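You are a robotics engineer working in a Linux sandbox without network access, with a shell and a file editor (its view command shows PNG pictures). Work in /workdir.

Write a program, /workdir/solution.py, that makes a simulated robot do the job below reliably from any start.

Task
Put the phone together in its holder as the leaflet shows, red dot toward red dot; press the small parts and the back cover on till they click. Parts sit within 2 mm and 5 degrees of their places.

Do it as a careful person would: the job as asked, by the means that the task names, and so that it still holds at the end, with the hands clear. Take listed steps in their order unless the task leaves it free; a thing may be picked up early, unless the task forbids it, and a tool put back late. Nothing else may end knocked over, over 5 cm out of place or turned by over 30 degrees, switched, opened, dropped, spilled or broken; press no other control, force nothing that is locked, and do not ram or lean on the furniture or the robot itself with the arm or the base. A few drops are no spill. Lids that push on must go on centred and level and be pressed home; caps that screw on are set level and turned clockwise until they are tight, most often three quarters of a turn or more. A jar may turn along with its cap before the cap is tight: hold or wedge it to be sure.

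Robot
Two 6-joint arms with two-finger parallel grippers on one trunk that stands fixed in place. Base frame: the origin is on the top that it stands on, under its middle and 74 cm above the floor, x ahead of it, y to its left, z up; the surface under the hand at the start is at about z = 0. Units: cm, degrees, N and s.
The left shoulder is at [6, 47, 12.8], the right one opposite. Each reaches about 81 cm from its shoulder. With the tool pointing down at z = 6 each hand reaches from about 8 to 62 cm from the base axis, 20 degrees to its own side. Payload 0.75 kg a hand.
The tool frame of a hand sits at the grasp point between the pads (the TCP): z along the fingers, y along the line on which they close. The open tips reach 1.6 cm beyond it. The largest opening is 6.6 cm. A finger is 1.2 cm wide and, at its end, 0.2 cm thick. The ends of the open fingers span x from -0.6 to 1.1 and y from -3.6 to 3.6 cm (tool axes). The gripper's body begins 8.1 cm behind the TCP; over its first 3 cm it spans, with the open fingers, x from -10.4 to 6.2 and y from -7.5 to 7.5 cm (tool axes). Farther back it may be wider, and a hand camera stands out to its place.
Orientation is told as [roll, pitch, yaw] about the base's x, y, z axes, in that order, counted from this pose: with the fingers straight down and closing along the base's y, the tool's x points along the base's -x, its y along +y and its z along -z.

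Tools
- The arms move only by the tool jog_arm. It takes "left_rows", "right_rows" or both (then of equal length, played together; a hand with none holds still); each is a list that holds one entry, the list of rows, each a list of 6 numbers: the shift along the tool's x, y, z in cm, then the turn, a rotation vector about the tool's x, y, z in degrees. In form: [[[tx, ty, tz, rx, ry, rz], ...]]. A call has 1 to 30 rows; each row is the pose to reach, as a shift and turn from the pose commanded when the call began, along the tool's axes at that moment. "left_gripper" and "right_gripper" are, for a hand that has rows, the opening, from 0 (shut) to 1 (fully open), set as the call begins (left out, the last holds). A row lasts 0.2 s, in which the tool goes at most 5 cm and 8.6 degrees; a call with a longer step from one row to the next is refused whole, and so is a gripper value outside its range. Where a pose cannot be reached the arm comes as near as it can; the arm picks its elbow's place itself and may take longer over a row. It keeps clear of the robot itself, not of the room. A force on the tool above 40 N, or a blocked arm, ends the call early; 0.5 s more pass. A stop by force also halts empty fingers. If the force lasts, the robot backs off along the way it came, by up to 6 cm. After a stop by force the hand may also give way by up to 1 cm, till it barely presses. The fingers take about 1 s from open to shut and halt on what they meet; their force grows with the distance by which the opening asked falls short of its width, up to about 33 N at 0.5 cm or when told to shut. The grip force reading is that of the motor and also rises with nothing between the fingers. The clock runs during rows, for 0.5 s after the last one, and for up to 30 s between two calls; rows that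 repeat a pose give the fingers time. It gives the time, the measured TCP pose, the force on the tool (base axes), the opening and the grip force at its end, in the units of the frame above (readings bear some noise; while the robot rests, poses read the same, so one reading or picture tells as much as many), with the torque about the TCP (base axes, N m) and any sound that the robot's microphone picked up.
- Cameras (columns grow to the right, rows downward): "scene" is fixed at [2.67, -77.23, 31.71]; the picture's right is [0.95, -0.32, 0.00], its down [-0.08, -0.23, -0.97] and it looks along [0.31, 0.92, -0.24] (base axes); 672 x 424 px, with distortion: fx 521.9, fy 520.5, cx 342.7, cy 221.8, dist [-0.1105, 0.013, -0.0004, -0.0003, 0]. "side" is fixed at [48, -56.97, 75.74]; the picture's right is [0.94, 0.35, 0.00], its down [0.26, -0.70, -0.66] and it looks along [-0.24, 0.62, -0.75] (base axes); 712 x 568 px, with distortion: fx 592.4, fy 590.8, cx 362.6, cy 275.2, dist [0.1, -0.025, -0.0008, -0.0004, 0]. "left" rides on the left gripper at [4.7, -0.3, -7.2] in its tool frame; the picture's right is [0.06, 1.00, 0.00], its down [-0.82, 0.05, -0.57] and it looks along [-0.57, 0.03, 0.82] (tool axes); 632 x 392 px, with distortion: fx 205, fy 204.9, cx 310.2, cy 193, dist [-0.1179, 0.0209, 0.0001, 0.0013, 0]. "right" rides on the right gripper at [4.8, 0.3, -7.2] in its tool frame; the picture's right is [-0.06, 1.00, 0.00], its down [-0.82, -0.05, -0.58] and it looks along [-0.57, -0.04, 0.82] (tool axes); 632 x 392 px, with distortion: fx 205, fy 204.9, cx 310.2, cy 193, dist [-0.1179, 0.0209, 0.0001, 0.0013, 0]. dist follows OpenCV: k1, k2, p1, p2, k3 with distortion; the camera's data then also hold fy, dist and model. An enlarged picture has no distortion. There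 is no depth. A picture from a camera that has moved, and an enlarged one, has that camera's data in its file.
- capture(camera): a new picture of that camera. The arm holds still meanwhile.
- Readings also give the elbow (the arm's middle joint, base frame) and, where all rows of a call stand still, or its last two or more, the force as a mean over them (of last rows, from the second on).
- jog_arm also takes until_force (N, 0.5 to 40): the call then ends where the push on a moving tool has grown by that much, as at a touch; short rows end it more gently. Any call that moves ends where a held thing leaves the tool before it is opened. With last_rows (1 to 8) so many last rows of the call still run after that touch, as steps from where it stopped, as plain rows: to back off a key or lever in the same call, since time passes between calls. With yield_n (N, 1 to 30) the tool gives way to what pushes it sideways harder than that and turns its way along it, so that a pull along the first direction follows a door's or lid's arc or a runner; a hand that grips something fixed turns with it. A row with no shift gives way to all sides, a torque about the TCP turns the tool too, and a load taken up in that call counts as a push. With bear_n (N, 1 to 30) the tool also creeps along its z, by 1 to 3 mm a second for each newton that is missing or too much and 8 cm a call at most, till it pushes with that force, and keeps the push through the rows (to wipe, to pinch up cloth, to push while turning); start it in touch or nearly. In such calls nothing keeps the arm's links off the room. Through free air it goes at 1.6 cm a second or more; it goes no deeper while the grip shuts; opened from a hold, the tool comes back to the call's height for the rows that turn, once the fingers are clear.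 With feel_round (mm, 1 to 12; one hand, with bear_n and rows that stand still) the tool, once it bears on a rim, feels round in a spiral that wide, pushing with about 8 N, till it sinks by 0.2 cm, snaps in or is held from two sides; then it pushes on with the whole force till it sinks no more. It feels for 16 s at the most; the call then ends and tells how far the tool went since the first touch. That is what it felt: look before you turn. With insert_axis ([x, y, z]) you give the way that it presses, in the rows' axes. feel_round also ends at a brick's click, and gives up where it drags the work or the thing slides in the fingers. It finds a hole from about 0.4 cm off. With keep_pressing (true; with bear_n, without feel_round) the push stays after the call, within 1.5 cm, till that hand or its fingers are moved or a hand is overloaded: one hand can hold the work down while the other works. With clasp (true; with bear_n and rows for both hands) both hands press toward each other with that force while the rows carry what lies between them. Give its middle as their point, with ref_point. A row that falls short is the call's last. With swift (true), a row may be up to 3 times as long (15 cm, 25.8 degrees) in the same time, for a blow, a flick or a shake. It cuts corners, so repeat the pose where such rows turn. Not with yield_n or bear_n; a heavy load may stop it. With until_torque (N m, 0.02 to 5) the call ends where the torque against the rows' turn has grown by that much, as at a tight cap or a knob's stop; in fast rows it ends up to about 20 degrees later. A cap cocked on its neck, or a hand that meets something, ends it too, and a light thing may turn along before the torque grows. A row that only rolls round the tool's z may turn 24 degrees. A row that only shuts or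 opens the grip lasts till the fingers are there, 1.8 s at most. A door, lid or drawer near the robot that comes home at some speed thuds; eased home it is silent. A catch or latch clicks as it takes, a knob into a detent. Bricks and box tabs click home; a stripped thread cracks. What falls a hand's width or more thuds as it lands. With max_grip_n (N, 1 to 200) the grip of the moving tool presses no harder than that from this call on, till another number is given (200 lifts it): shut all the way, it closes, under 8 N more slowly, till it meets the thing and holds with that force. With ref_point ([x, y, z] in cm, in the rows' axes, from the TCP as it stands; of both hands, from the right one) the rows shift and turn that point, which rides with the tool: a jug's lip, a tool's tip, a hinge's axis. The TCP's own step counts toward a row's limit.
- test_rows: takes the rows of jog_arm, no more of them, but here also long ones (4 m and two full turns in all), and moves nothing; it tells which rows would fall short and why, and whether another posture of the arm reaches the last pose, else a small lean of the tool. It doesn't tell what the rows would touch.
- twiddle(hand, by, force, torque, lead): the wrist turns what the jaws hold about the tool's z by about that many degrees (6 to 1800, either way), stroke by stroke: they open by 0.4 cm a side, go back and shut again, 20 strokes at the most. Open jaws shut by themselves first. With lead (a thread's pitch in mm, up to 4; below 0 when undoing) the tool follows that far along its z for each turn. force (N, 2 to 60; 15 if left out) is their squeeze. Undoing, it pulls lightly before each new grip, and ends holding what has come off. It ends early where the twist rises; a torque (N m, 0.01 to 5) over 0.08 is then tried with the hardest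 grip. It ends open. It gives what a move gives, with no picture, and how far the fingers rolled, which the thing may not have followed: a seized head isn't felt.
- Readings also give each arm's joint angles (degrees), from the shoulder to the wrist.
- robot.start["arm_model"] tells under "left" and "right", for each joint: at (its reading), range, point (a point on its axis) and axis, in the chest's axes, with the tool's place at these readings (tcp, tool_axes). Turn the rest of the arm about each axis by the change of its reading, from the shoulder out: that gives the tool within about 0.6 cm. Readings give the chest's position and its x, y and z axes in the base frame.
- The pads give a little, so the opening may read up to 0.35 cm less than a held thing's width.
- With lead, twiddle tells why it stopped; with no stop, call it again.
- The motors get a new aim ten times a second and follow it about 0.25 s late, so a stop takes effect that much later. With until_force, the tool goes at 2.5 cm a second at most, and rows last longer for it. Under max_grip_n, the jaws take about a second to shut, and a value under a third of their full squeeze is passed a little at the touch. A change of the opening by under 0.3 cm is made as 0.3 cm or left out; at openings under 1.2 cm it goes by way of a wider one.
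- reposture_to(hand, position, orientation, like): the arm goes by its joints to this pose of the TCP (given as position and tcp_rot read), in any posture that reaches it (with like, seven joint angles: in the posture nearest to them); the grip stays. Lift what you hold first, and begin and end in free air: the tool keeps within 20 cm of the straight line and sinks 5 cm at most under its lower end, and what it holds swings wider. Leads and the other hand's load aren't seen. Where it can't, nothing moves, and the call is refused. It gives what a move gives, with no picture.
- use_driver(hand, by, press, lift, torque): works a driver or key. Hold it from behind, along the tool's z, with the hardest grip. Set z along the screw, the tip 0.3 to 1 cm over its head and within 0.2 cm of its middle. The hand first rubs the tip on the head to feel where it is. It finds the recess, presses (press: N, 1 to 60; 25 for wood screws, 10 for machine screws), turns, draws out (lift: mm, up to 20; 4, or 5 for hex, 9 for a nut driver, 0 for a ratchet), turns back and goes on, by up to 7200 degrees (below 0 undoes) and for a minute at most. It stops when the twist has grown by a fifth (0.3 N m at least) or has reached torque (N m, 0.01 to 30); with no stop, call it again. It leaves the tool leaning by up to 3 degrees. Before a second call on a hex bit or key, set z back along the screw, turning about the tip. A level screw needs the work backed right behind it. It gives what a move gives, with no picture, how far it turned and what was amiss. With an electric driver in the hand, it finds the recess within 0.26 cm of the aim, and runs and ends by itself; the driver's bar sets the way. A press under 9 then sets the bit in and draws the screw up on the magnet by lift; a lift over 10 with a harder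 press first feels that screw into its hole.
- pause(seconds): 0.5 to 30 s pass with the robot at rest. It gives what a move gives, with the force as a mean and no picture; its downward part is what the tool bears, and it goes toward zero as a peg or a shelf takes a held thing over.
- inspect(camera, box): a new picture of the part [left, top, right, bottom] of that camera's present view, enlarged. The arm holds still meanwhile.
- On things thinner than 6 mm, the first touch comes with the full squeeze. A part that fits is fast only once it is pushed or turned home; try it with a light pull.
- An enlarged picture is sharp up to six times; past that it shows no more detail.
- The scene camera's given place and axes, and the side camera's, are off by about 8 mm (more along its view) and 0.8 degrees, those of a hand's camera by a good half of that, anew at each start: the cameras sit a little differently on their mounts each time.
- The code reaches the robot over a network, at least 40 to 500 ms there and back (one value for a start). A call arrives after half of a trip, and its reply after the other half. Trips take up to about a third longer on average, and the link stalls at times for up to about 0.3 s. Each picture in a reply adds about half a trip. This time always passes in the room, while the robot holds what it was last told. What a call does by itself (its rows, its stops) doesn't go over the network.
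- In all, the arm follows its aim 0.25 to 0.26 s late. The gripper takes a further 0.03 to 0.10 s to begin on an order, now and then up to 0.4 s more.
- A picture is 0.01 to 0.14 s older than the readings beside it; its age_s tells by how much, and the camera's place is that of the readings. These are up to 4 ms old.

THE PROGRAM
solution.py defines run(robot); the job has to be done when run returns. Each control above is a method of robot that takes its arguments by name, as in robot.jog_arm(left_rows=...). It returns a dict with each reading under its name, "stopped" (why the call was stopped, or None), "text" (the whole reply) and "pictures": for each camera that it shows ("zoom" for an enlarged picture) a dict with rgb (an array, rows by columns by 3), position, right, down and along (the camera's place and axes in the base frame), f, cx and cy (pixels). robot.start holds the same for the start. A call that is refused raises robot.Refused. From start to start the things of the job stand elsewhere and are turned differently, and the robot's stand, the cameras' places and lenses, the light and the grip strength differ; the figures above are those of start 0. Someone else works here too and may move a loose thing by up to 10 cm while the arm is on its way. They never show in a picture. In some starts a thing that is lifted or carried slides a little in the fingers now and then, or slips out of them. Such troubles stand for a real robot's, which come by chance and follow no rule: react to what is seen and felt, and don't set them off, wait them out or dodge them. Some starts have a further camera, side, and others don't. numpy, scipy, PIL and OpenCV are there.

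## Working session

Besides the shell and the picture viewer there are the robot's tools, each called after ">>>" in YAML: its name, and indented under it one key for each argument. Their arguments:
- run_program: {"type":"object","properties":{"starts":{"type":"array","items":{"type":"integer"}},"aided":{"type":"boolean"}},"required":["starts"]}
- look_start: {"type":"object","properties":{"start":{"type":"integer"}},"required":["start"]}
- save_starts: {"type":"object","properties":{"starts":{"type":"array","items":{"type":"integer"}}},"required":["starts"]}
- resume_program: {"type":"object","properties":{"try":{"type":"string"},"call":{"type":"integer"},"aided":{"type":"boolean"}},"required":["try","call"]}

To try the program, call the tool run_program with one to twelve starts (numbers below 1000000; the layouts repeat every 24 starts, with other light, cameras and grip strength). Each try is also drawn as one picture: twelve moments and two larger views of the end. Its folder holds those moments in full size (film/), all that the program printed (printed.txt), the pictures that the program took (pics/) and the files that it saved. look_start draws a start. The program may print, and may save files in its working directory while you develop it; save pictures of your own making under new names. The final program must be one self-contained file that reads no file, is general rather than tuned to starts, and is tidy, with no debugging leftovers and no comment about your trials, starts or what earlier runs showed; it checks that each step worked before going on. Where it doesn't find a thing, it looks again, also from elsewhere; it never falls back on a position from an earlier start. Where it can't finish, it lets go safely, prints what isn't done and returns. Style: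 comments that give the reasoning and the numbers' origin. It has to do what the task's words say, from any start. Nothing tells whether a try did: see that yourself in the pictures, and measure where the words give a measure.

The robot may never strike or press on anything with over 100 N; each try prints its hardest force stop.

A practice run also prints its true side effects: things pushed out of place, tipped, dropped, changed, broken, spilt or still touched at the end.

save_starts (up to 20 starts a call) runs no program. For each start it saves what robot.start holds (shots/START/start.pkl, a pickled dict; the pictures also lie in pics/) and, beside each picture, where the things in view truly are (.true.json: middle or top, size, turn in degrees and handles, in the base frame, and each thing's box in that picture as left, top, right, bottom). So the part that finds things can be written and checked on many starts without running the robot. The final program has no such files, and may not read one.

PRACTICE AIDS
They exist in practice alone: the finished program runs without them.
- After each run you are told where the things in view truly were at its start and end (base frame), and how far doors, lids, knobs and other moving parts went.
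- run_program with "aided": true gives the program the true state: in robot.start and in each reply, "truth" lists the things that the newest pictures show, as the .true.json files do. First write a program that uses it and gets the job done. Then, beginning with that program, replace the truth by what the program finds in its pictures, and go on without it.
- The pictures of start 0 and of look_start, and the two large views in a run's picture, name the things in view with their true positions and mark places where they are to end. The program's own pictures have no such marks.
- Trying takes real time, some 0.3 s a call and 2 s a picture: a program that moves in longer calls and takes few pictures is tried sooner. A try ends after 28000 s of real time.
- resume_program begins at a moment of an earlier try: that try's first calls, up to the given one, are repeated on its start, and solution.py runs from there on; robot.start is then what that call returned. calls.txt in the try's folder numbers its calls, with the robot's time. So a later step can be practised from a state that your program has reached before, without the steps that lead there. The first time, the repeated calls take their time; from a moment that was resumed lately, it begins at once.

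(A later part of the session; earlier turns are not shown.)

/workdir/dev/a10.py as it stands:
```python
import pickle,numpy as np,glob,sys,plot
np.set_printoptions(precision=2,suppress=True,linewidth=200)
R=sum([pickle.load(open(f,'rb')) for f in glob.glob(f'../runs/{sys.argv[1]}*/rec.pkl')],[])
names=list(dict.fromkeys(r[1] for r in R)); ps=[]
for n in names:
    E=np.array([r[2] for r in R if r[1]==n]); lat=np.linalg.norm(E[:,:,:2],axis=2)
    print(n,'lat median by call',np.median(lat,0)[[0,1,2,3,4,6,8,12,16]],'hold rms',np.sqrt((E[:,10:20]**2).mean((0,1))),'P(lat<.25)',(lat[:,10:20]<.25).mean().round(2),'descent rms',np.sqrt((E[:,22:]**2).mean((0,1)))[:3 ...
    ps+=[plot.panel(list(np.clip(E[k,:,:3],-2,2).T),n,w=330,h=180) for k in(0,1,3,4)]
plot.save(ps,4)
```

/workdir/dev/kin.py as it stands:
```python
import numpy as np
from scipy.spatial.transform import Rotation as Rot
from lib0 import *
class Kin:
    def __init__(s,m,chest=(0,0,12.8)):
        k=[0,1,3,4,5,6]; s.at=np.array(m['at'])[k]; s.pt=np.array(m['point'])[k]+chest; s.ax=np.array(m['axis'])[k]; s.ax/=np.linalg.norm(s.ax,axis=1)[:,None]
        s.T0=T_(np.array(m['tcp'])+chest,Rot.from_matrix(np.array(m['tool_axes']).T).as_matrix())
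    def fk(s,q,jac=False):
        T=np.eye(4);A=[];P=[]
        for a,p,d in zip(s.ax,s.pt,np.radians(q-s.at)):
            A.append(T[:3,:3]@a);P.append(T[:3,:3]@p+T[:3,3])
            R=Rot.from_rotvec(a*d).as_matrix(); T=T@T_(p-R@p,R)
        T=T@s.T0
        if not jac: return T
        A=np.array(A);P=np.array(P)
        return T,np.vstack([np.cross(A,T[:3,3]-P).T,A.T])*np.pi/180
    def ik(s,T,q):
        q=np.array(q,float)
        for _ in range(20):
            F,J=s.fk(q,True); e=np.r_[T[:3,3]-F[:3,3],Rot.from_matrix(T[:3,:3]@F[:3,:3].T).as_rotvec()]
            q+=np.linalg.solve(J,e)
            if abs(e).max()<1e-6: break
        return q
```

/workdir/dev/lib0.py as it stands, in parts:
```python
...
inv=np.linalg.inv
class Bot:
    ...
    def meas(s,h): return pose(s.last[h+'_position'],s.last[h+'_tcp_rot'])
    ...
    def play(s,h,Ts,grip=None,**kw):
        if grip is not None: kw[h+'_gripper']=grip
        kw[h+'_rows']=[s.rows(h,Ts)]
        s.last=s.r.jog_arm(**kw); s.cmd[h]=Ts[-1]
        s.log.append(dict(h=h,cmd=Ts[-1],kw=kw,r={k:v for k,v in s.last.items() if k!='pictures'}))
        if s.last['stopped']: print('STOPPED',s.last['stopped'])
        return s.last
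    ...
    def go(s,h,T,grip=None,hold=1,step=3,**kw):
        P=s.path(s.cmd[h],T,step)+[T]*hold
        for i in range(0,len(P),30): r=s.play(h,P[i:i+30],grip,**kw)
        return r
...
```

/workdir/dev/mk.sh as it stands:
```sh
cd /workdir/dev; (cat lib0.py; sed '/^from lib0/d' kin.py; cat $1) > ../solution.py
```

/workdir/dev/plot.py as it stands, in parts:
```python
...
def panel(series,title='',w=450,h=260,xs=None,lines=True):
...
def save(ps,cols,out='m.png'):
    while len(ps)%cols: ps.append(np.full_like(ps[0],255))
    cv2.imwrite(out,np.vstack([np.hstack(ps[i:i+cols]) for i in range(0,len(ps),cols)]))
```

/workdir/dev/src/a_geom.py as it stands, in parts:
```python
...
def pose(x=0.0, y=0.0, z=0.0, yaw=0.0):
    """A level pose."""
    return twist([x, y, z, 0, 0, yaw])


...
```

```bash
cd /workdir/dev; python3 a10.py 014
```

```text
ind lat median by call [2.34 0.63 1.03 0.63 0.68 0.54 0.46 0.6  0.69] hold rms [0.52 0.77 0.93 0.22 0.13 0.08] P(lat<.25) 0.12 descent rms [0.45 0.66 0.96]
ind_lo lat median by call [3.48 1.59 1.79 1.58 1.11 0.82 0.95 0.68 0.55] hold rms [0.34 0.49 0.89 0.12 0.08 0.1 ] P(lat<.25) 0.18 descent rms [0.44 0.68 1.12]
ind_hi lat median by call [2.92 1.02 1.01 1.15 0.8  0.69 1.1  0.66 0.69] hold rms [0.43 0.69 0.8  0.2  0.12 0.1 ] P(lat<.25) 0.12 descent rms [0.59 0.77 0.87]
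task lat median by call [3.78 1.84 0.93 1.1  0.96 0.61 0.52 0.83 0.51] hold rms [0.46 0.71 0.92 0.25 0.25 0.07] P(lat<.25) 0.1 descent rms [0.43 0.67 1.01]
task_lo lat median by call [3.42 2.21 1.88 1.26 0.94 0.82 0.63 0.44 0.44] hold rms [0.3  0.48 0.33 0.26 0.27 0.08] P(lat<.25) 0.15 descent rms [0.3  0.6  0.76]
big lat median by call [3.75 2.24 1.94 1.77 1.13 0.56 0.82 0.64 1.34] hold rms [0.53 0.71 1.12 0.29 0.26 0.12] P(lat<.25) 0.08 descent rms [0.45 0.62 0.87]
```

View /workdir/dev/m.png

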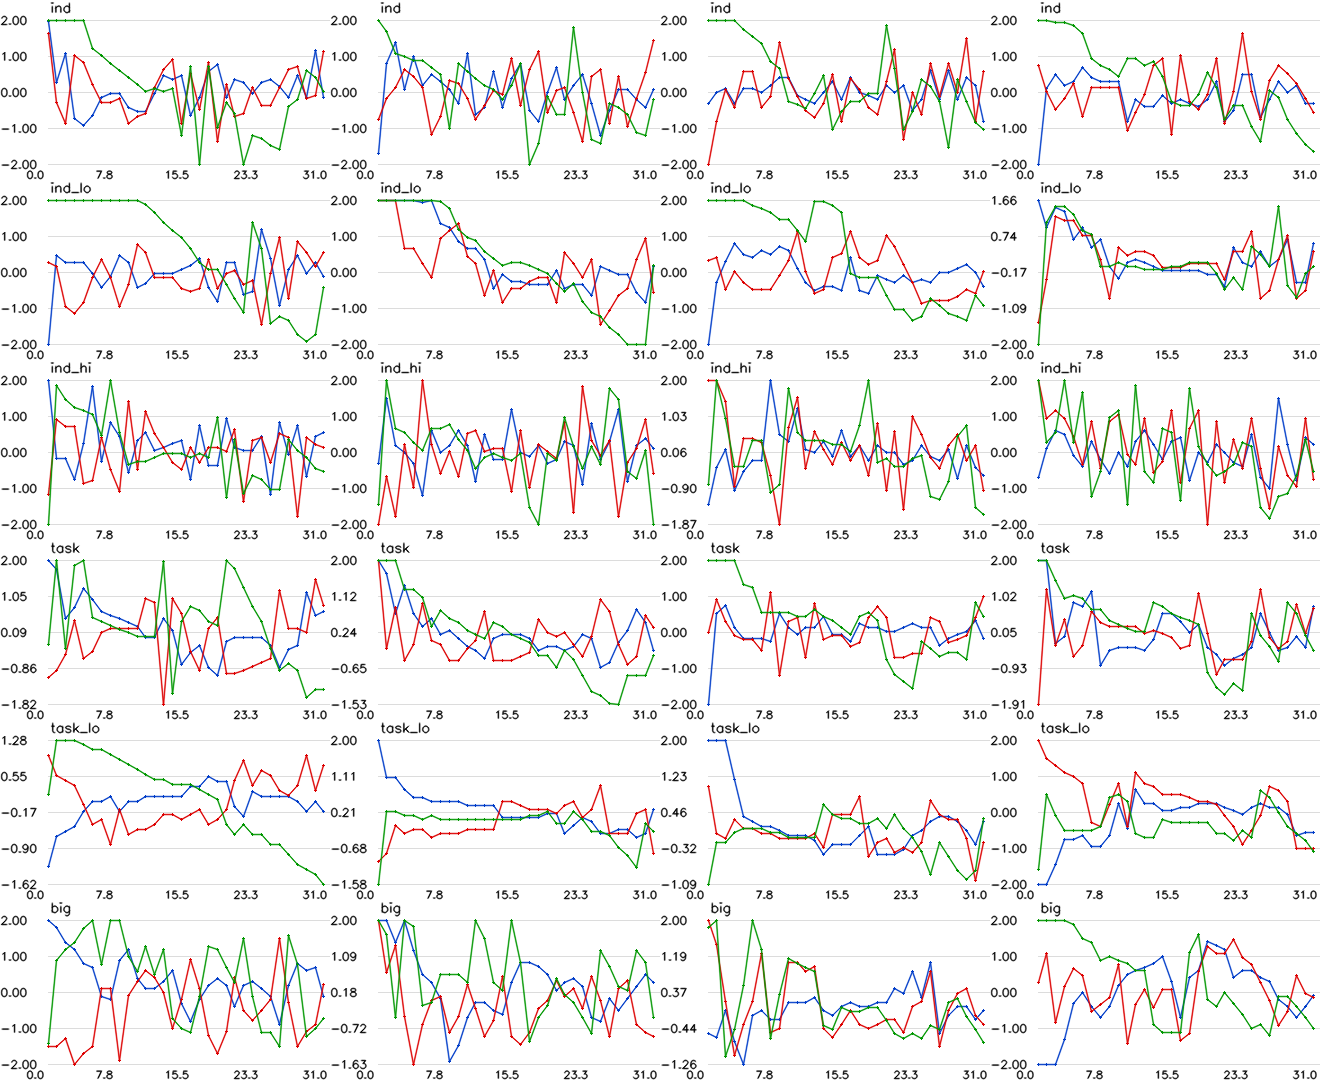

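```bash
cd /workdir/dev; cat > e9.py <<'E'
def run(robot):
    b=Bot(robot); rec=[]; rng=np.random.default_rng(1); h='left'
    K=Kin(robot.start['arm_model'][h])
    J=lambda:np.array(b.last[h+'_joint angles'])[[0,1,3,4,5,6]]
    qm=lambda:K.ik(b.meas(h),J())
    b.go('right',pose([30,-40,22],[0,0,0]))
    P=[28,3,14]
    b.last=robot.reposture_to(hand=h,position=P,orientation=[0,0,0]); b.cmd[h]=pose(P,[0,0,0])
    u0=K.ik(b.cmd[h],J()); u=u0.copy()
    for i in range(6): b.play(h,[K.fk(u0+.02*(k%2)*np.ones(6)) for k in range(1,31)])
    for i in range(1000):
        j=rng.choice([0,1,2,5]); d=np.exp(rng.uniform(np.log(.001),np.log(.5))); n=1 if i<700 else 8
        d*=-np.sign(u[j]-u0[j]+1e-9); v=u.copy(); v[j]+=d; q=qm(); p=np.array(b.last['left_position'])
        b.play(h,[K.fk(u+(v-u)*k/n) for k in range(1,n+1)]); u=v
        rec.append((j,d,n,u-q,qm()-q,np.array(b.last['left_position'])-p,b.last['left_contact_force'],b.last['left_torque']))
    pickle.dump(rec,open('rec.pkl','wb'))
E
sh mk.sh e9.py; cat > a11.py <<'E'
import pickle,numpy as np,glob,sys,plot
np.set_printoptions(precision=3,suppress=True,linewidth=200)
R=pickle.load(open(glob.glob(f'../runs/{sys.argv[1]}*/rec.pkl')[0],'rb'))
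j=np.array([r[0] for r in R]);d=abs(np.array([r[1] for r in R]));n=np.array([r[2] for r in R]);Y=np.array([r[4] for r in R]);P=np.array([r[5] for r in R])*10
ps=[]
for nn in(1,8):
  for jj in(0,1,2,5):
    m=(n==nn)&(j==jj); ps.append(plot.panel([np.clip(Y[m,4],-.5,.5)],f'n{nn} j{jj} dq4 vs log10 d',xs=np.log10(d[m]),lines=False,w=380,h=220))
  e=np.geomspace(.001,.5,7)
  for a,b in zip(e,e[1:]):
    m=(n==nn)&(d>=a)&(d<b); print(nn,'%.3f'%a,m.sum(),'dq rms',np.sqrt((Y[m]**2).mean(0)),'dp',np.sqrt((P[m]**2).mean(0)))
X=np.array([r[3] for r in R])
ps+=[plot.panel([X[a:a+120,4],np.log10(d[a:a+120])/6],'u-q j4, logd',w=380,h=220) for a in(0,120,240,700)]
plot.save(ps,4)
E
```

```text
(no output)
```

>>> run_program:
  starts: [0]

```text
start 0: the program ran to its end; ended at 1390 s after 1008 calls; force stops 0; side effects: none; picture: runs/015_start0/film.png
truly, at the start (base frame, cm): phone frame middle [28.1, 29.3, 1.8], turned -79.0 degrees; main board middle [36.6, 37.7, 1.5], turned -79.0 degrees; charging board middle [33.8, -10.2, 1.6], turned -84.0 degrees; phone battery middle [25.6, -30.5, 1.6], turned -84.0 degrees; large camera middle [38.1, 30.3, 1.6], turned -79.0 degrees; small camera middle [39.1, 24.8, 1.6], turned -79.0 degrees; loudspeaker middle [32.0, -15.8, 1.6], turned -84.0 degrees; vibration motor middle [36.8, -15.3, 1.6], turned -84.0 degrees; board shield middle [37.8, -25.9, 1.4], turned -84.0 degrees; connector strip middle [33.0, -26.3, 1.3], turned -84.0 degrees; back cover middle [24.2, -16.8, 1.5], turned -84.0 degrees; blue parts board middle [30.3, -21.4, 0.7], turned -84.0 degrees; blue parts board middle [33.2, 30.4, 0.7], turned -79.0 degrees; leaflet middle [62.0, 4.0, 13.3], turned -87.0 degrees
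truly, at the end (base frame, cm): phone frame middle [28.1, 29.3, 1.8], turned -79.0 degrees; main board middle [36.6, 37.7, 1.5], turned -79.0 degrees; charging board middle [33.8, -10.2, 1.6], turned -84.0 degrees; phone battery middle [25.6, -30.5, 1.6], turned -84.0 degrees; large camera middle [38.1, 30.3, 1.6], turned -79.0 degrees; small camera middle [39.1, 24.8, 1.6], turned -79.0 degrees; loudspeaker middle [32.0, -15.8, 1.6], turned -84.0 degrees; vibration motor middle [36.8, -15.3, 1.6], turned -84.0 degrees; board shield middle [37.8, -25.9, 1.4], turned -84.0 degrees; connector strip middle [33.0, -26.3, 1.3], turned -84.0 degrees; back cover middle [24.2, -16.8, 1.5], turned -84.0 degrees; blue parts board middle [30.3, -21.4, 0.7], turned -84.0 degrees; blue parts board middle [33.2, 30.4, 0.7], turned -79.0 degrees; leaflet middle [62.0, 4.0, 13.3], turned -87.0 degrees
```

```bash
cd /workdir/dev; python3 a11.py 015
```

```text
1 0.001 105 dq rms [0.014 0.022 0.043 0.025 0.085 0.024] dp [0.153 0.197 0.107]
1 0.003 121 dq rms [0.014 0.029 0.067 0.027 0.079 0.037] dp [0.177 0.254 0.287]
1 0.008 123 dq rms [0.018 0.03  0.058 0.032 0.093 0.033] dp [0.147 0.246 0.171]
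1 0.022 114 dq rms [0.017 0.037 0.084 0.028 0.109 0.025] dp [0.157 0.219 0.257]
1 0.063 116 dq rms [0.017 0.033 0.089 0.033 0.185 0.059] dp [0.256 0.46  0.318]
1 0.177 121 dq rms [0.033 0.048 0.114 0.062 0.229 0.099] dp [0.368 0.583 0.545]
8 0.001 49 dq rms [0.019 0.041 0.068 0.032 0.072 0.032] dp [0.127 0.144 0.129]
8 0.003 46 dq rms [0.018 0.035 0.068 0.031 0.067 0.025] dp [0.135 0.173 0.198]
8 0.008 55 dq rms [0.018 0.035 0.076 0.044 0.109 0.028] dp [0.167 0.284 0.274]
8 0.022 56 dq rms [0.021 0.032 0.096 0.039 0.132 0.043] dp [0.213 0.314 0.361]
8 0.063 44 dq rms [0.02  0.038 0.09  0.046 0.163 0.03 ] dp [0.191 0.405 0.354]
8 0.177 50 dq rms [0.041 0.046 0.157 0.073 0.238 0.072] dp [0.481 0.628 0.778]
```

View /workdir/dev/m.png

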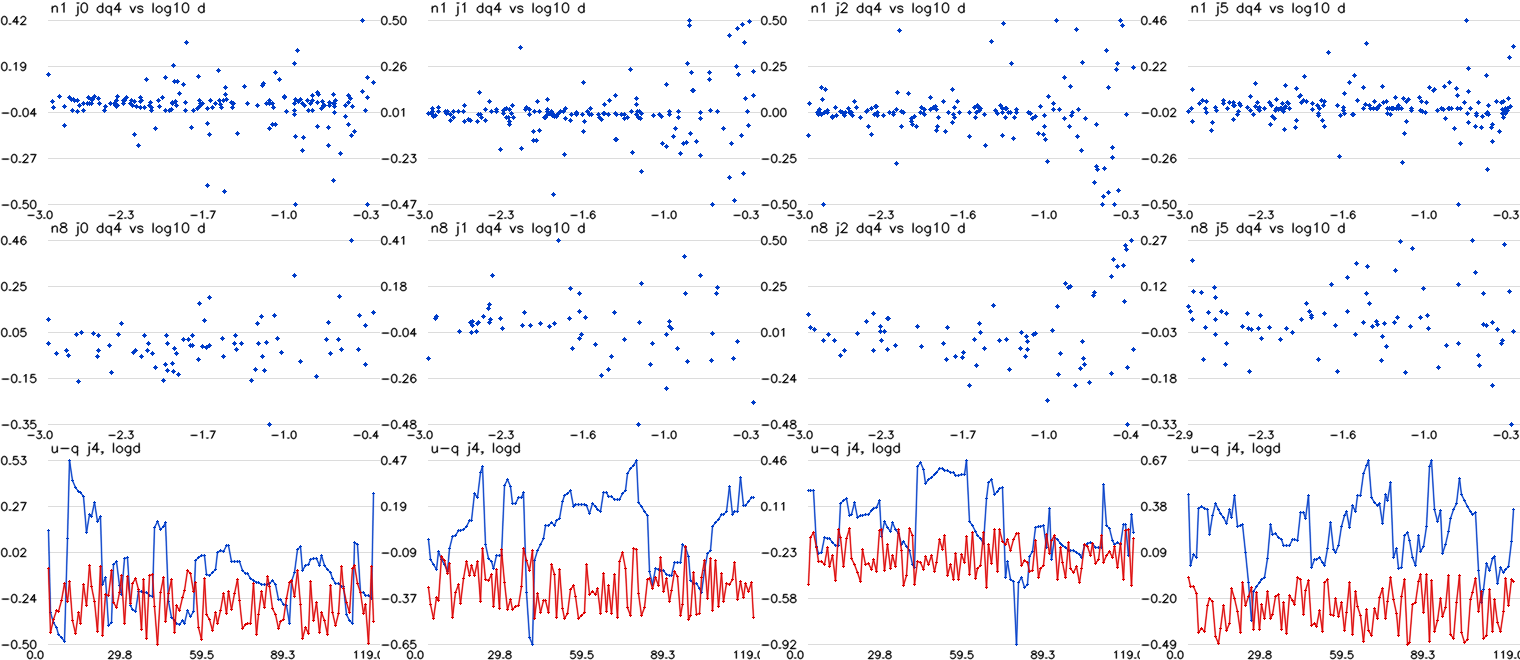

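```bash
cd /workdir/dev; cat > a12.py <<'E'
import pickle,numpy as np,glob,sys,plot
np.set_printoptions(precision=3,suppress=True,linewidth=200)
R=pickle.load(open(glob.glob(f'../runs/015*/rec.pkl')[0],'rb'))
j=np.array([r[0] for r in R]);d=np.array([r[1] for r in R]);Y=np.array([r[4] for r in R])
U=np.zeros((len(R),6)); U[np.arange(len(R)),j]=d; U=U.cumsum(0); Q=Y.cumsum(0); Q-=Q.mean(0)
F=np.array([r[6] for r in R]);M=np.array([r[7] for r in R])
a,b=120,330
ps=[plot.panel([U[a:b,1],U[a:b,2],U[a:b,0],U[a:b,5]],'u1 blue,u2 red,u0 green,u5',w=1500,h=220),plot.panel([Q[a:b,1],Q[a:b,2],Q[a:b,4]],'q1 blue,q2 red,q4 green',w=1500,h=260),
plot.panel([Q[a:b,0],Q[a:b,3],Q[a:b,5]],'q0 blue,q3 red,q5 green',w=1500,h=200),plot.panel(list(F[a:b].T),'F',w=1500,h=200)]
import cv2; cv2.imwrite('m.png',np.vstack(ps))
E
python3 a12.py
```

```text
(no output)
```

View /workdir/dev/m.png

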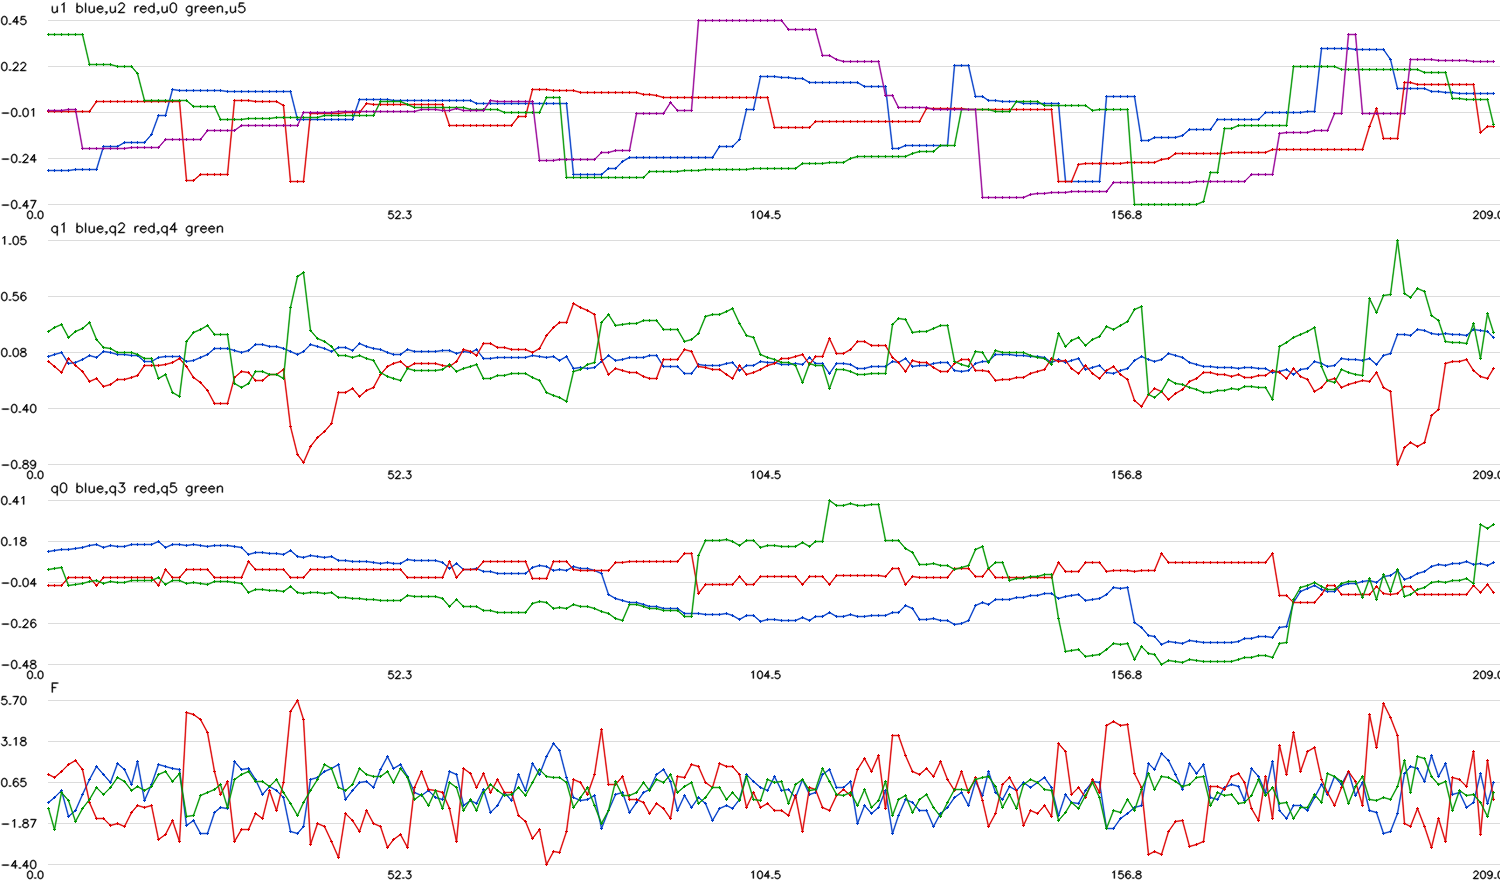

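```bash
cd /workdir/dev; cat > e10.py <<'E'
def run(robot):
    b=Bot(robot); rec=[]; h='left'
    K=Kin(robot.start['arm_model'][h])
    J=lambda:np.array(b.last[h+'_joint angles'])[[0,1,3,4,5,6]]
    qm=lambda:K.ik(b.meas(h),J())
    b.go('right',pose([30,-40,22],[0,0,0]))
    P=np.array([46.,17,14]) if 0 else np.array([28.,3,14])
    b.last=robot.reposture_to(hand=h,position=list(P),orientation=[0,0,0]); b.cmd[h]=pose(P,[0,0,0])
    for ax in (5,4,3,0,2):
        for i in list(range(80))+list(range(80,0,-1)):
            v=np.zeros(6); v[ax]=i*(.03 if ax>2 else .015); T=pose(P+v[:3],v[3:]); b.play(h,[T])
            rec.append((ax,v,K.ik(T,J()),qm(),b.last['left_position'],b.last['left_tcp_rot'],b.last['left_contact_force']))
    pickle.dump(rec,open('rec.pkl','wb'))
E
sh mk.sh e10.py; cat > a13.py <<'E'
import pickle,numpy as np,glob,sys,plot
R=pickle.load(open(glob.glob(f'../runs/016*/rec.pkl')[0],'rb')); ps=[]
for ax in(5,4,3,0,2):
    A=[r for r in R if r[0]==ax]; V=np.array([r[1] for r in A]); P=np.array([r[4] for r in A])-[28,3,14]; O=np.array([r[5] for r in A]); U=np.array([r[2] for r in A]); Q=np.array([r[3] for r in A])
    ps+=[plot.panel([P[:,0],P[:,1],P[:,2]+1.1,V[:,:3].sum(1)],f'ax{ax} xyz',w=480,h=220),plot.panel([O[:,0]-O[0,0],O[:,1]-O[0,1],O[:,2]-O[0,2],V[:,3:].sum(1)],'rpy',w=480,h=220),plot.panel(list((U-Q).T),'u-q',w=560,h=220)]
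import cv2; cv2.imwrite('m.png',np.vstack([np.hstack(ps[i:i+3]) for i in range(0,15,3)]))
E
```

```text
(no output)
```

>>> run_program:
  starts: [0]

```text
start 0: the program ran to its end; ended at 743 s after 802 calls; force stops 0; side effects: none; picture: runs/016_start0/film.png
truly, at the start (base frame, cm): phone frame middle [28.1, 29.3, 1.8], turned -79.0 degrees; main board middle [36.6, 37.7, 1.5], turned -79.0 degrees; charging board middle [33.8, -10.2, 1.6], turned -84.0 degrees; phone battery middle [25.6, -30.5, 1.6], turned -84.0 degrees; large camera middle [38.1, 30.3, 1.6], turned -79.0 degrees; small camera middle [39.1, 24.8, 1.6], turned -79.0 degrees; loudspeaker middle [32.0, -15.8, 1.6], turned -84.0 degrees; vibration motor middle [36.8, -15.3, 1.6], turned -84.0 degrees; board shield middle [37.8, -25.9, 1.4], turned -84.0 degrees; connector strip middle [33.0, -26.3, 1.3], turned -84.0 degrees; back cover middle [24.2, -16.8, 1.5], turned -84.0 degrees; blue parts board middle [30.3, -21.4, 0.7], turned -84.0 degrees; blue parts board middle [33.2, 30.4, 0.7], turned -79.0 degrees; leaflet middle [62.0, 4.0, 13.3], turned -87.0 degrees
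truly, at the end (base frame, cm): phone frame middle [28.1, 29.3, 1.8], turned -79.0 degrees; main board middle [36.6, 37.7, 1.5], turned -79.0 degrees; charging board middle [33.8, -10.2, 1.6], turned -84.0 degrees; phone battery middle [25.6, -30.5, 1.6], turned -84.0 degrees; large camera middle [38.1, 30.3, 1.6], turned -79.0 degrees; small camera middle [39.1, 24.8, 1.6], turned -79.0 degrees; loudspeaker middle [32.0, -15.8, 1.6], turned -84.0 degrees; vibration motor middle [36.8, -15.3, 1.6], turned -84.0 degrees; board shield middle [37.8, -25.9, 1.4], turned -84.0 degrees; connector strip middle [33.0, -26.3, 1.3], turned -84.0 degrees; back cover middle [24.2, -16.8, 1.5], turned -84.0 degrees; blue parts board middle [30.3, -21.4, 0.7], turned -84.0 degrees; blue parts board middle [33.2, 30.4, 0.7], turned -79.0 degrees; leaflet middle [62.0, 4.0, 13.3], turned -87.0 degrees
```

```bash
cd /workdir/dev; python3 a13.py
```

```text
(no output)
```

View /workdir/dev/m.png

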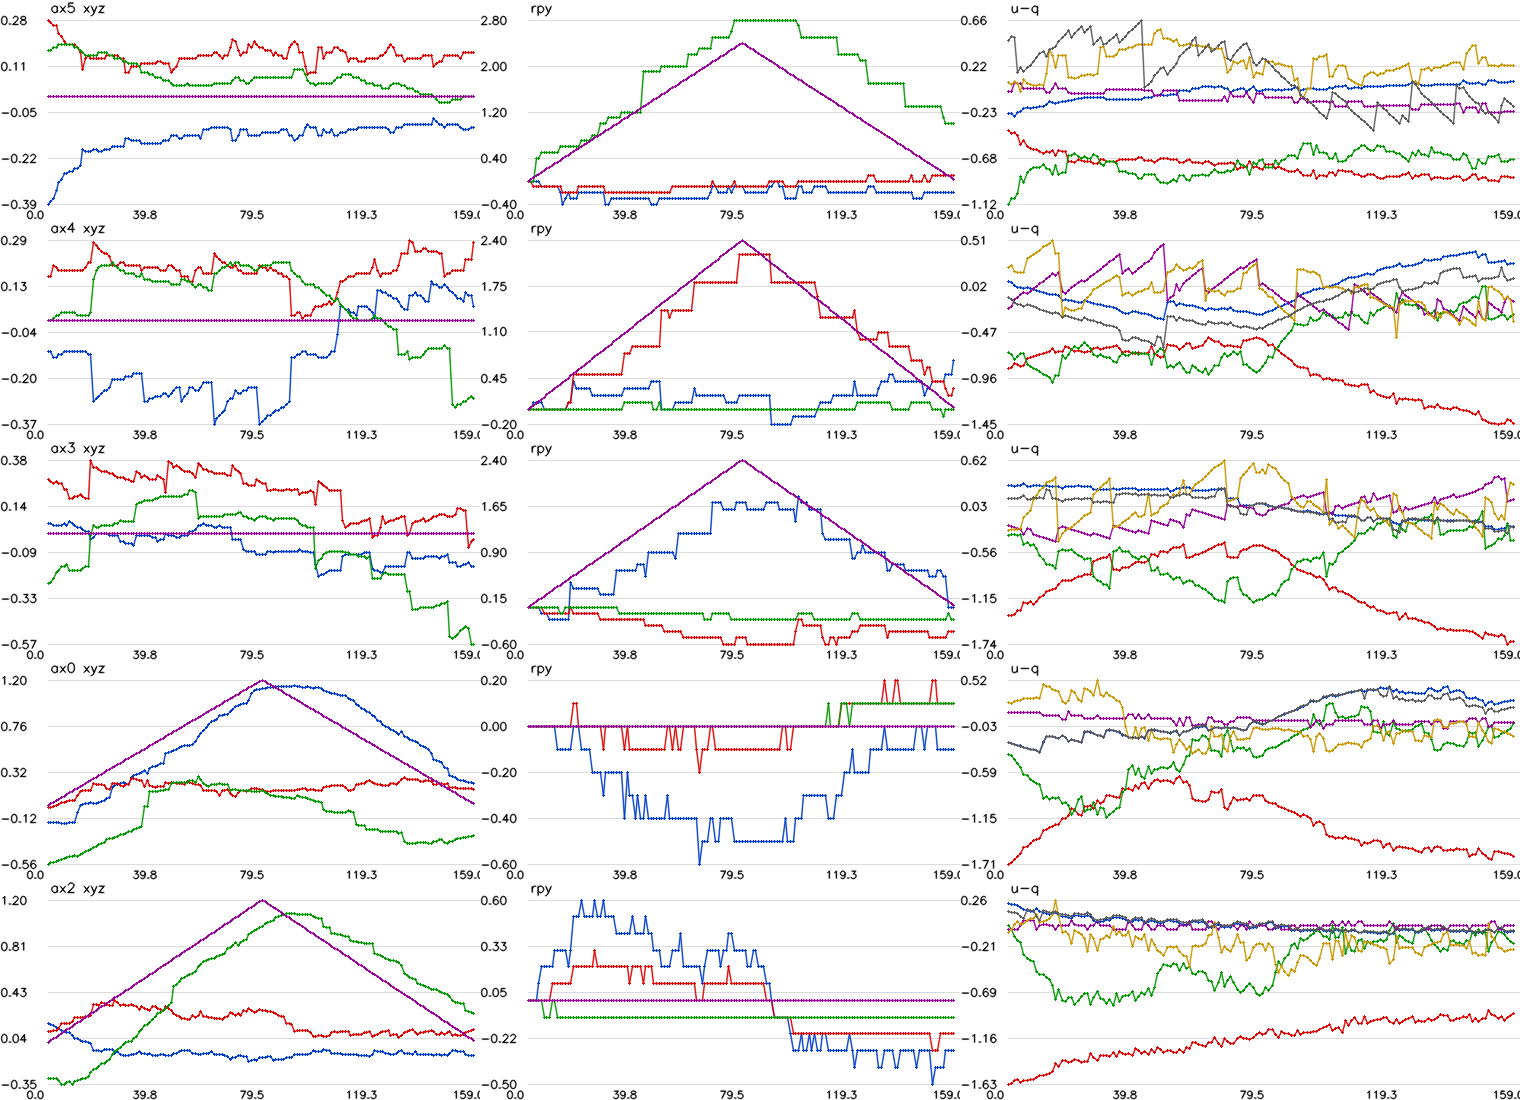

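```bash
cd /workdir/dev; cat > e11.py <<'E'
def run(robot):
    b=Bot(robot); rec=[]; rng=np.random.default_rng(1); raw=[]
    B=np.array([.33,.55,.2])
    CFG={'c1':dict(m='c',k=2,lim=.2,g=.25),'c2':dict(m='c',k=1,lim=.2,g=.5),'c3':dict(m='c',k=3,lim=.25,g=.15),
         'j1':dict(m='j',rho=.7,c=.1,g=.2),'j2':dict(m='j',rho=.5,c=.15,g=.3),'j3':dict(m='j',rho=.9,c=.15,g=.15)}
    for h,sg in(('left',1),('right',-1)):
        K=Kin(robot.start['arm_model'][h])
        J=lambda:np.array(b.last[h+'_joint angles'])[[0,1,3,4,5,6]]
        qm=lambda:K.ik(b.meas(h),J())
        o='right' if h=='left' else 'left'
        b.go(o,pose([30,-40*sg,22],[0,0,0]))
        P0=np.array([28,3,11]) if h=='left' else np.array([25,-25,11]); P=list(P0+[0,0,3.])
        b.last=robot.reposture_to(hand=h,position=P,orientation=[0,0,0]); b.cmd[h]=pose(P,[0,0,0])
        for rep in range(3):
          for name,c in CFG.items():
            g=P0+rng.normal(size=3)*1.; qg=K.ik(pose(g,[0,0,0]),J()); Jg=K.fk(qg,True)[1]; Ji=np.linalg.inv(Jg)[:,:3]
            sj=np.array([0,1.1*Jg[2,1],-.47,0,-.05,0]); s=Jg[:3]@sj
            b.go(h,pose(g+s,[0,0,0]),step=.5,hold=0); E=[]; k=[0,2,4]
            for i in range(32):
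                if i>=20: g=g-[0,0,.03]
                p=np.array(b.last[h+'_position']); e=g-p
                E.append(np.r_[e*10,b.last[h+'_tcp_rot']])
                if c['m']=='c':
                    if i: s=s+c['g']*np.clip(e,-.15,.15)
                    u=g+s+np.clip(c['k']*e,-c['lim'],c['lim'])
                else:
                    d=np.linalg.solve(Jg[:3][:,k],e)
                    if i: s=s+np.linalg.solve(Ji[k],c['g']*np.clip(d,-.2,.2))
                    u=p+s+np.linalg.solve(Ji[k],d+B*c['rho']*np.tanh(d/c['c']))
                q=qm(); b.play(h,[pose(u,[0,0,0])]); raw.append((h,name,u,p,b.last[h+'_position'],K.ik(pose(u,[0,0,0]),q),q,qm()))
            rec.append((h,name,np.array(E)))
    pickle.dump(rec,open('rec.pkl','wb')); pickle.dump(raw,open('raw.pkl','wb'))
E
sh mk.sh e11.py
```

```text
(no output)
```

>>> run_program:
  starts: [0]

```text
start 0: the program ran to its end; ended at 1131 s after 1192 calls; force stops 0; side effects: none; picture: runs/017_start0/film.png
truly, at the start (base frame, cm): phone frame middle [28.1, 29.3, 1.8], turned -79.0 degrees; main board middle [36.6, 37.7, 1.5], turned -79.0 degrees; charging board middle [33.8, -10.2, 1.6], turned -84.0 degrees; phone battery middle [25.6, -30.5, 1.6], turned -84.0 degrees; large camera middle [38.1, 30.3, 1.6], turned -79.0 degrees; small camera middle [39.1, 24.8, 1.6], turned -79.0 degrees; loudspeaker middle [32.0, -15.8, 1.6], turned -84.0 degrees; vibration motor middle [36.8, -15.3, 1.6], turned -84.0 degrees; board shield middle [37.8, -25.9, 1.4], turned -84.0 degrees; connector strip middle [33.0, -26.3, 1.3], turned -84.0 degrees; back cover middle [24.2, -16.8, 1.5], turned -84.0 degrees; blue parts board middle [30.3, -21.4, 0.7], turned -84.0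 degrees; blue parts board middle [33.2, 30.4, 0.7], turned -79.0 degrees; leaflet middle [62.0, 4.0, 13.3], turned -87.0 degrees
truly, at the end (base frame, cm): phone frame middle [28.1, 29.3, 1.8], turned -79.0 degrees; main board middle [36.6, 37.7, 1.5], turned -79.0 degrees; charging board middle [33.8, -10.2, 1.6], turned -84.0 degrees; phone battery middle [25.6, -30.5, 1.6], turned -84.0 degrees; large camera middle [38.1, 30.3, 1.6], turned -79.0 degrees; small camera middle [39.1, 24.8, 1.6], turned -79.0 degrees; loudspeaker middle [32.0, -15.8, 1.6], turned -84.0 degrees; vibration motor middle [36.8, -15.3, 1.6], turned -84.0 degrees; board shield middle [37.8, -25.9, 1.4], turned -84.0 degrees; connector strip middle [33.0, -26.3, 1.3], turned -84.0 degrees; back cover middle [24.2, -16.8, 1.5], turned -84.0 degrees; blue parts board middle [30.3, -21.4, 0.7], turned -84.0 degrees; blue parts board middle [33.2, 30.4, 0.7], turned -79.0 degrees
```

```bash
cd /workdir/dev; python3 a10.py 017
```

```text
c1 lat median by call [2.89 1.6  1.63 0.94 1.06 0.86 1.09 0.46 0.32] hold rms [0.56 0.8  1.85 1.25 0.81 0.14] P(lat<.25) 0.33 descent rms [0.54 0.81 1.82]
c2 lat median by call [3.17 1.4  1.51 0.76 0.93 0.54 0.62 0.58 0.88] hold rms [0.47 0.79 1.44 1.29 0.81 0.13] P(lat<.25) 0.02 descent rms [0.59 0.81 1.34]
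c3 lat median by call [3.14 1.68 0.86 1.61 0.96 1.16 0.8  0.91 0.45] hold rms [0.71 1.02 3.56 1.28 0.83 0.11] P(lat<.25) 0.1 descent rms [0.69 1.09 3.11]
j1 lat median by call [4.35 2.08 1.88 1.29 1.53 1.74 0.91 0.43 0.51] hold rms [0.49 0.87 1.72 1.41 0.9  0.14] P(lat<.25) 0.18 descent rms [0.5  0.75 1.09]
j2 lat median by call [2.87 1.56 1.44 1.36 1.24 1.14 0.86 0.41 0.4 ] hold rms [0.36 0.57 1.07 1.33 0.9  0.13] P(lat<.25) 0.15 descent rms [0.53 0.81 1.33]
j3 lat median by call [3.54 1.4  0.89 1.03 1.28 1.1  0.74 0.72 0.51] hold rms [0.5  0.67 1.74 1.37 0.85 0.09] P(lat<.25) 0.02 descent rms [0.4  0.54 1.01]
```

View /workdir/dev/m.png

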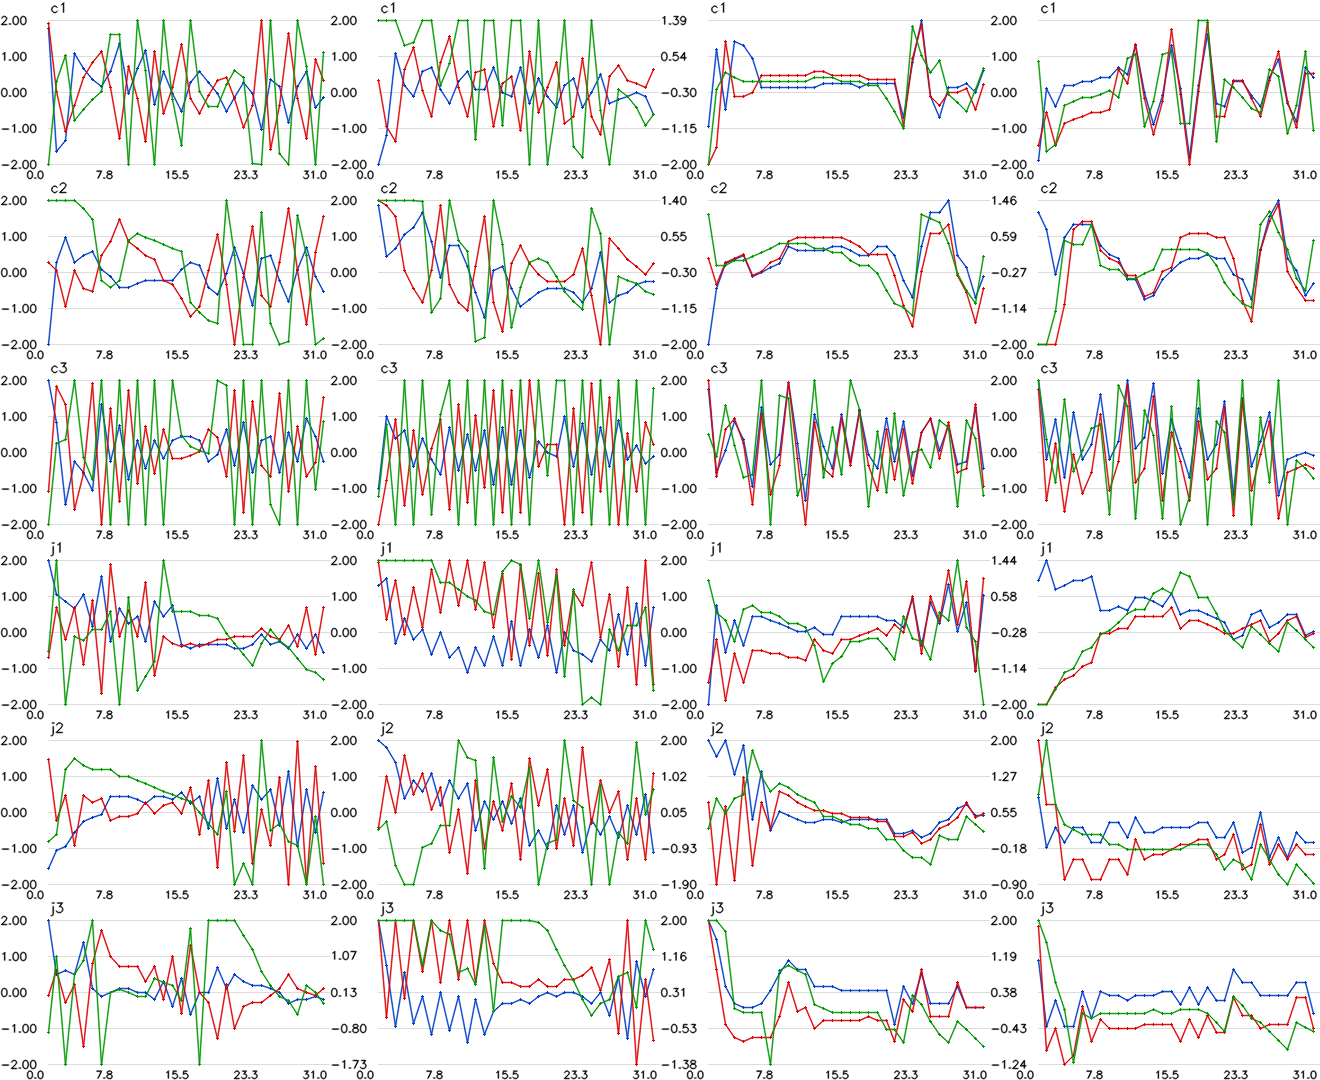

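```bash
cd /workdir/dev; cat > a14.py <<'E'
import pickle,numpy as np,plot,glob
R=pickle.load(open('../runs/017_start0/raw.pkl','rb')); ps=[]
for h in('left','right'):
    A=[r for r in R if r[0]==h]; U=np.array([r[5] for r in A]); Q=np.array([r[6] for r in A]); N=np.array([r[7] for r in A])
    ps+=[plot.panel([(N-Q)[:,i]],f'{h} {i}',xs=(U-Q)[:,i],lines=False,w=380,h=330) for i in (0,1,2,4)]
    a=96 if h=='left' else 0
    ps+=[plot.panel([(U-U[a:a+64].mean(0))[a:a+64,i],(N-U[a:a+64].mean(0))[a:a+64,i]],f'{h} {i} u blue q red',w=380,h=330) for i in (0,1,2,4)]
plot.save(ps,4)
E
python3 a14.py
```

```text
(no output)
```

View /workdir/dev/m.png

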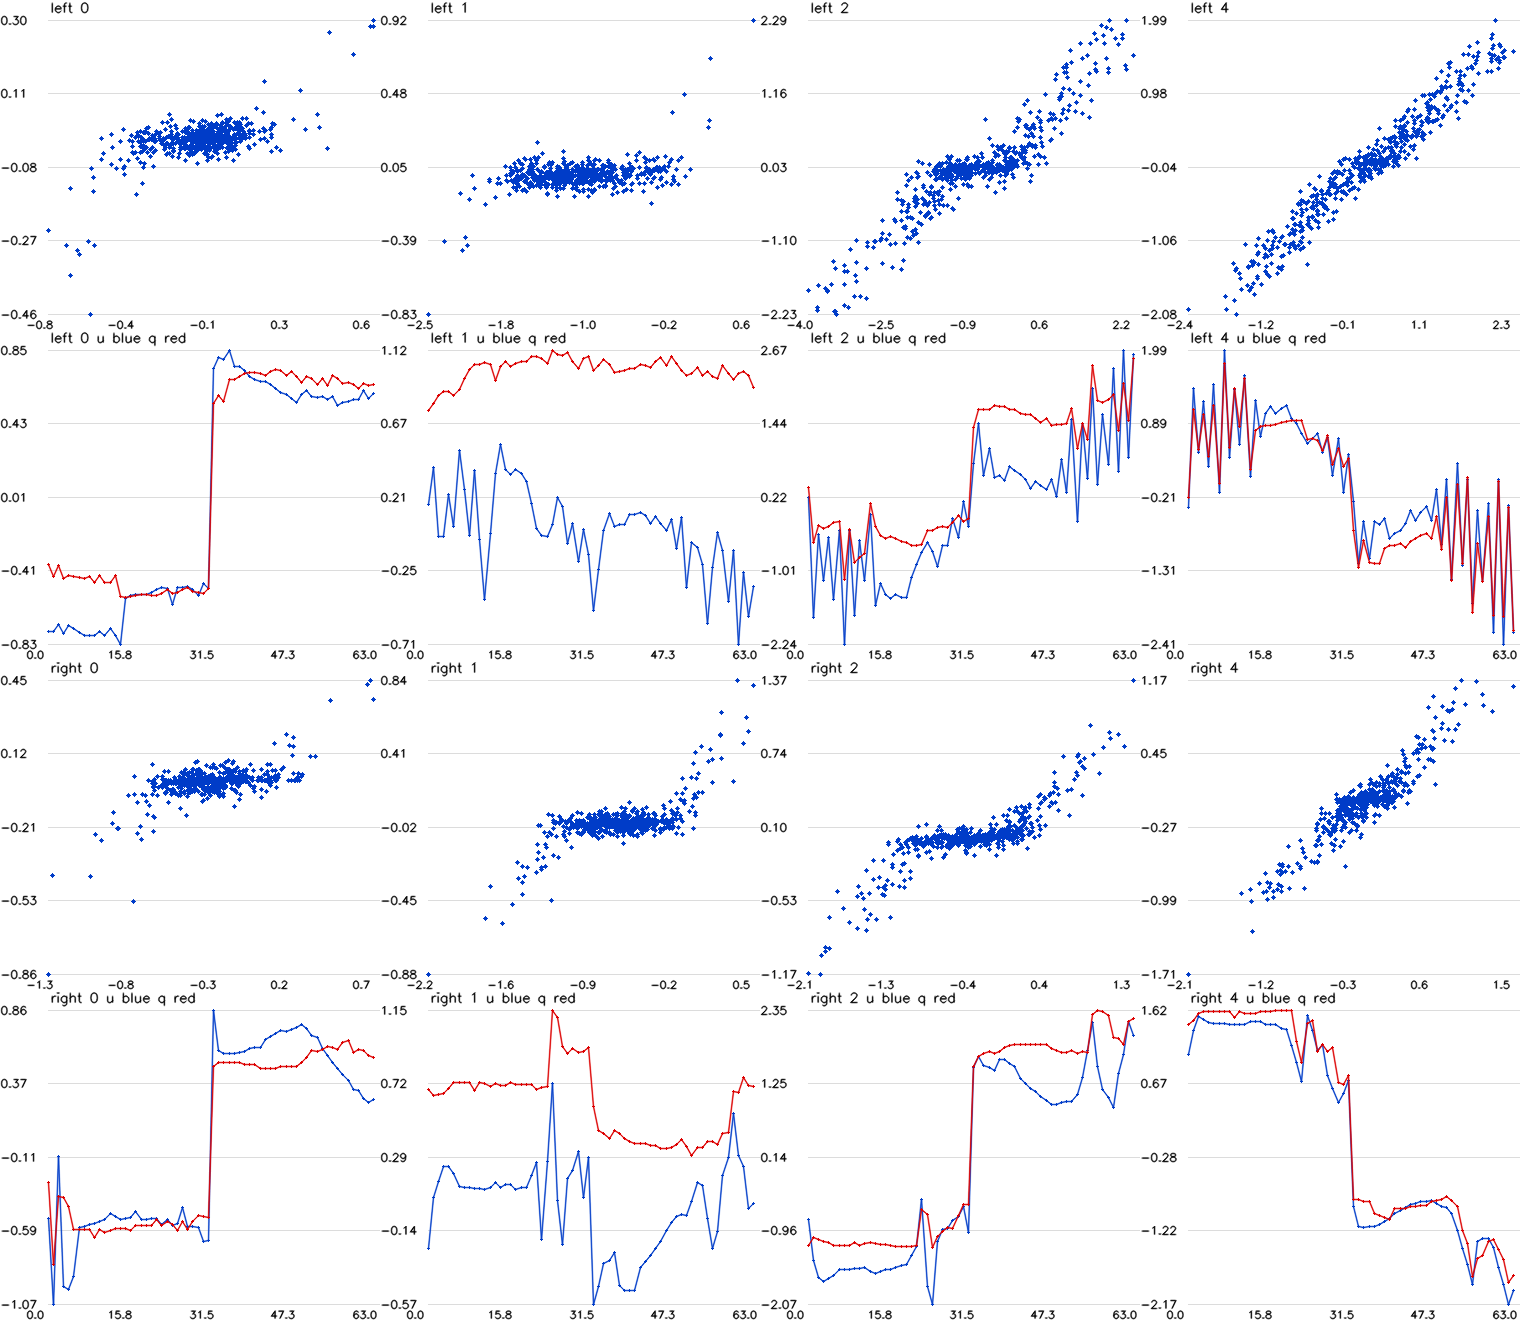

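```bash
cd /workdir/dev; cat > e12.py <<'E'
def run(robot):
    b=Bot(robot); rec=[]; h='left'
    K=Kin(robot.start['arm_model'][h])
    b.go('right',pose([30,-40,22],[0,0,0]))
    P=np.array([28.,3,14]); r=np.array([22,-44,0])/np.hypot(22,44); t=np.array([-r[1],r[0],0]); A=np.array([r,t,[0,0,1]])
    b.last=robot.reposture_to(hand=h,position=list(P),orientation=[0,0,0]); b.cmd[h]=pose(P,[0,0,0])
    for ax in range(3):
      for amp,n in((.3,1),(.8,1),(.8,6),(.3,6)):
        out=[]
        for i in range(36):
            a=b.cmd[h][:3,3]; g=P+A[ax]*amp*(i%2)
            b.play(h,[pose(a+(g-a)*k/n,[0,0,0]) for k in range(1,n+1)]); out.append(np.r_[A@(np.array(b.last['left_position'])-P)*10,b.last['left_tcp_rot']])
        rec.append((ax,amp,n,np.array(out)))
    pickle.dump(rec,open('rec.pkl','wb'))
E
sh mk.sh e12.py; cat > a15.py <<'E'
import pickle,numpy as np,glob,sys,plot
np.set_printoptions(precision=2,suppress=True,linewidth=200)
R=pickle.load(open(glob.glob(f'../runs/018*/rec.pkl')[0],'rb')); ps=[]
for ax,amp,n,O in R:
    print('rtz'[ax],amp,n,'swing',(O[11::2]-O[10::2]).mean(0),'sd',(np.diff(O[10::2],axis=0).std(0)+np.diff(O[11::2],axis=0).std(0))[:3]/2/1.41)
    ps.append(plot.panel(list((O[:,:3]-O[:,:3].mean(0)).T),f"{'rtz'[ax]} {amp} n{n}",w=380,h=230))
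plot.save(ps,4)
E
```

```text
(no output)
```

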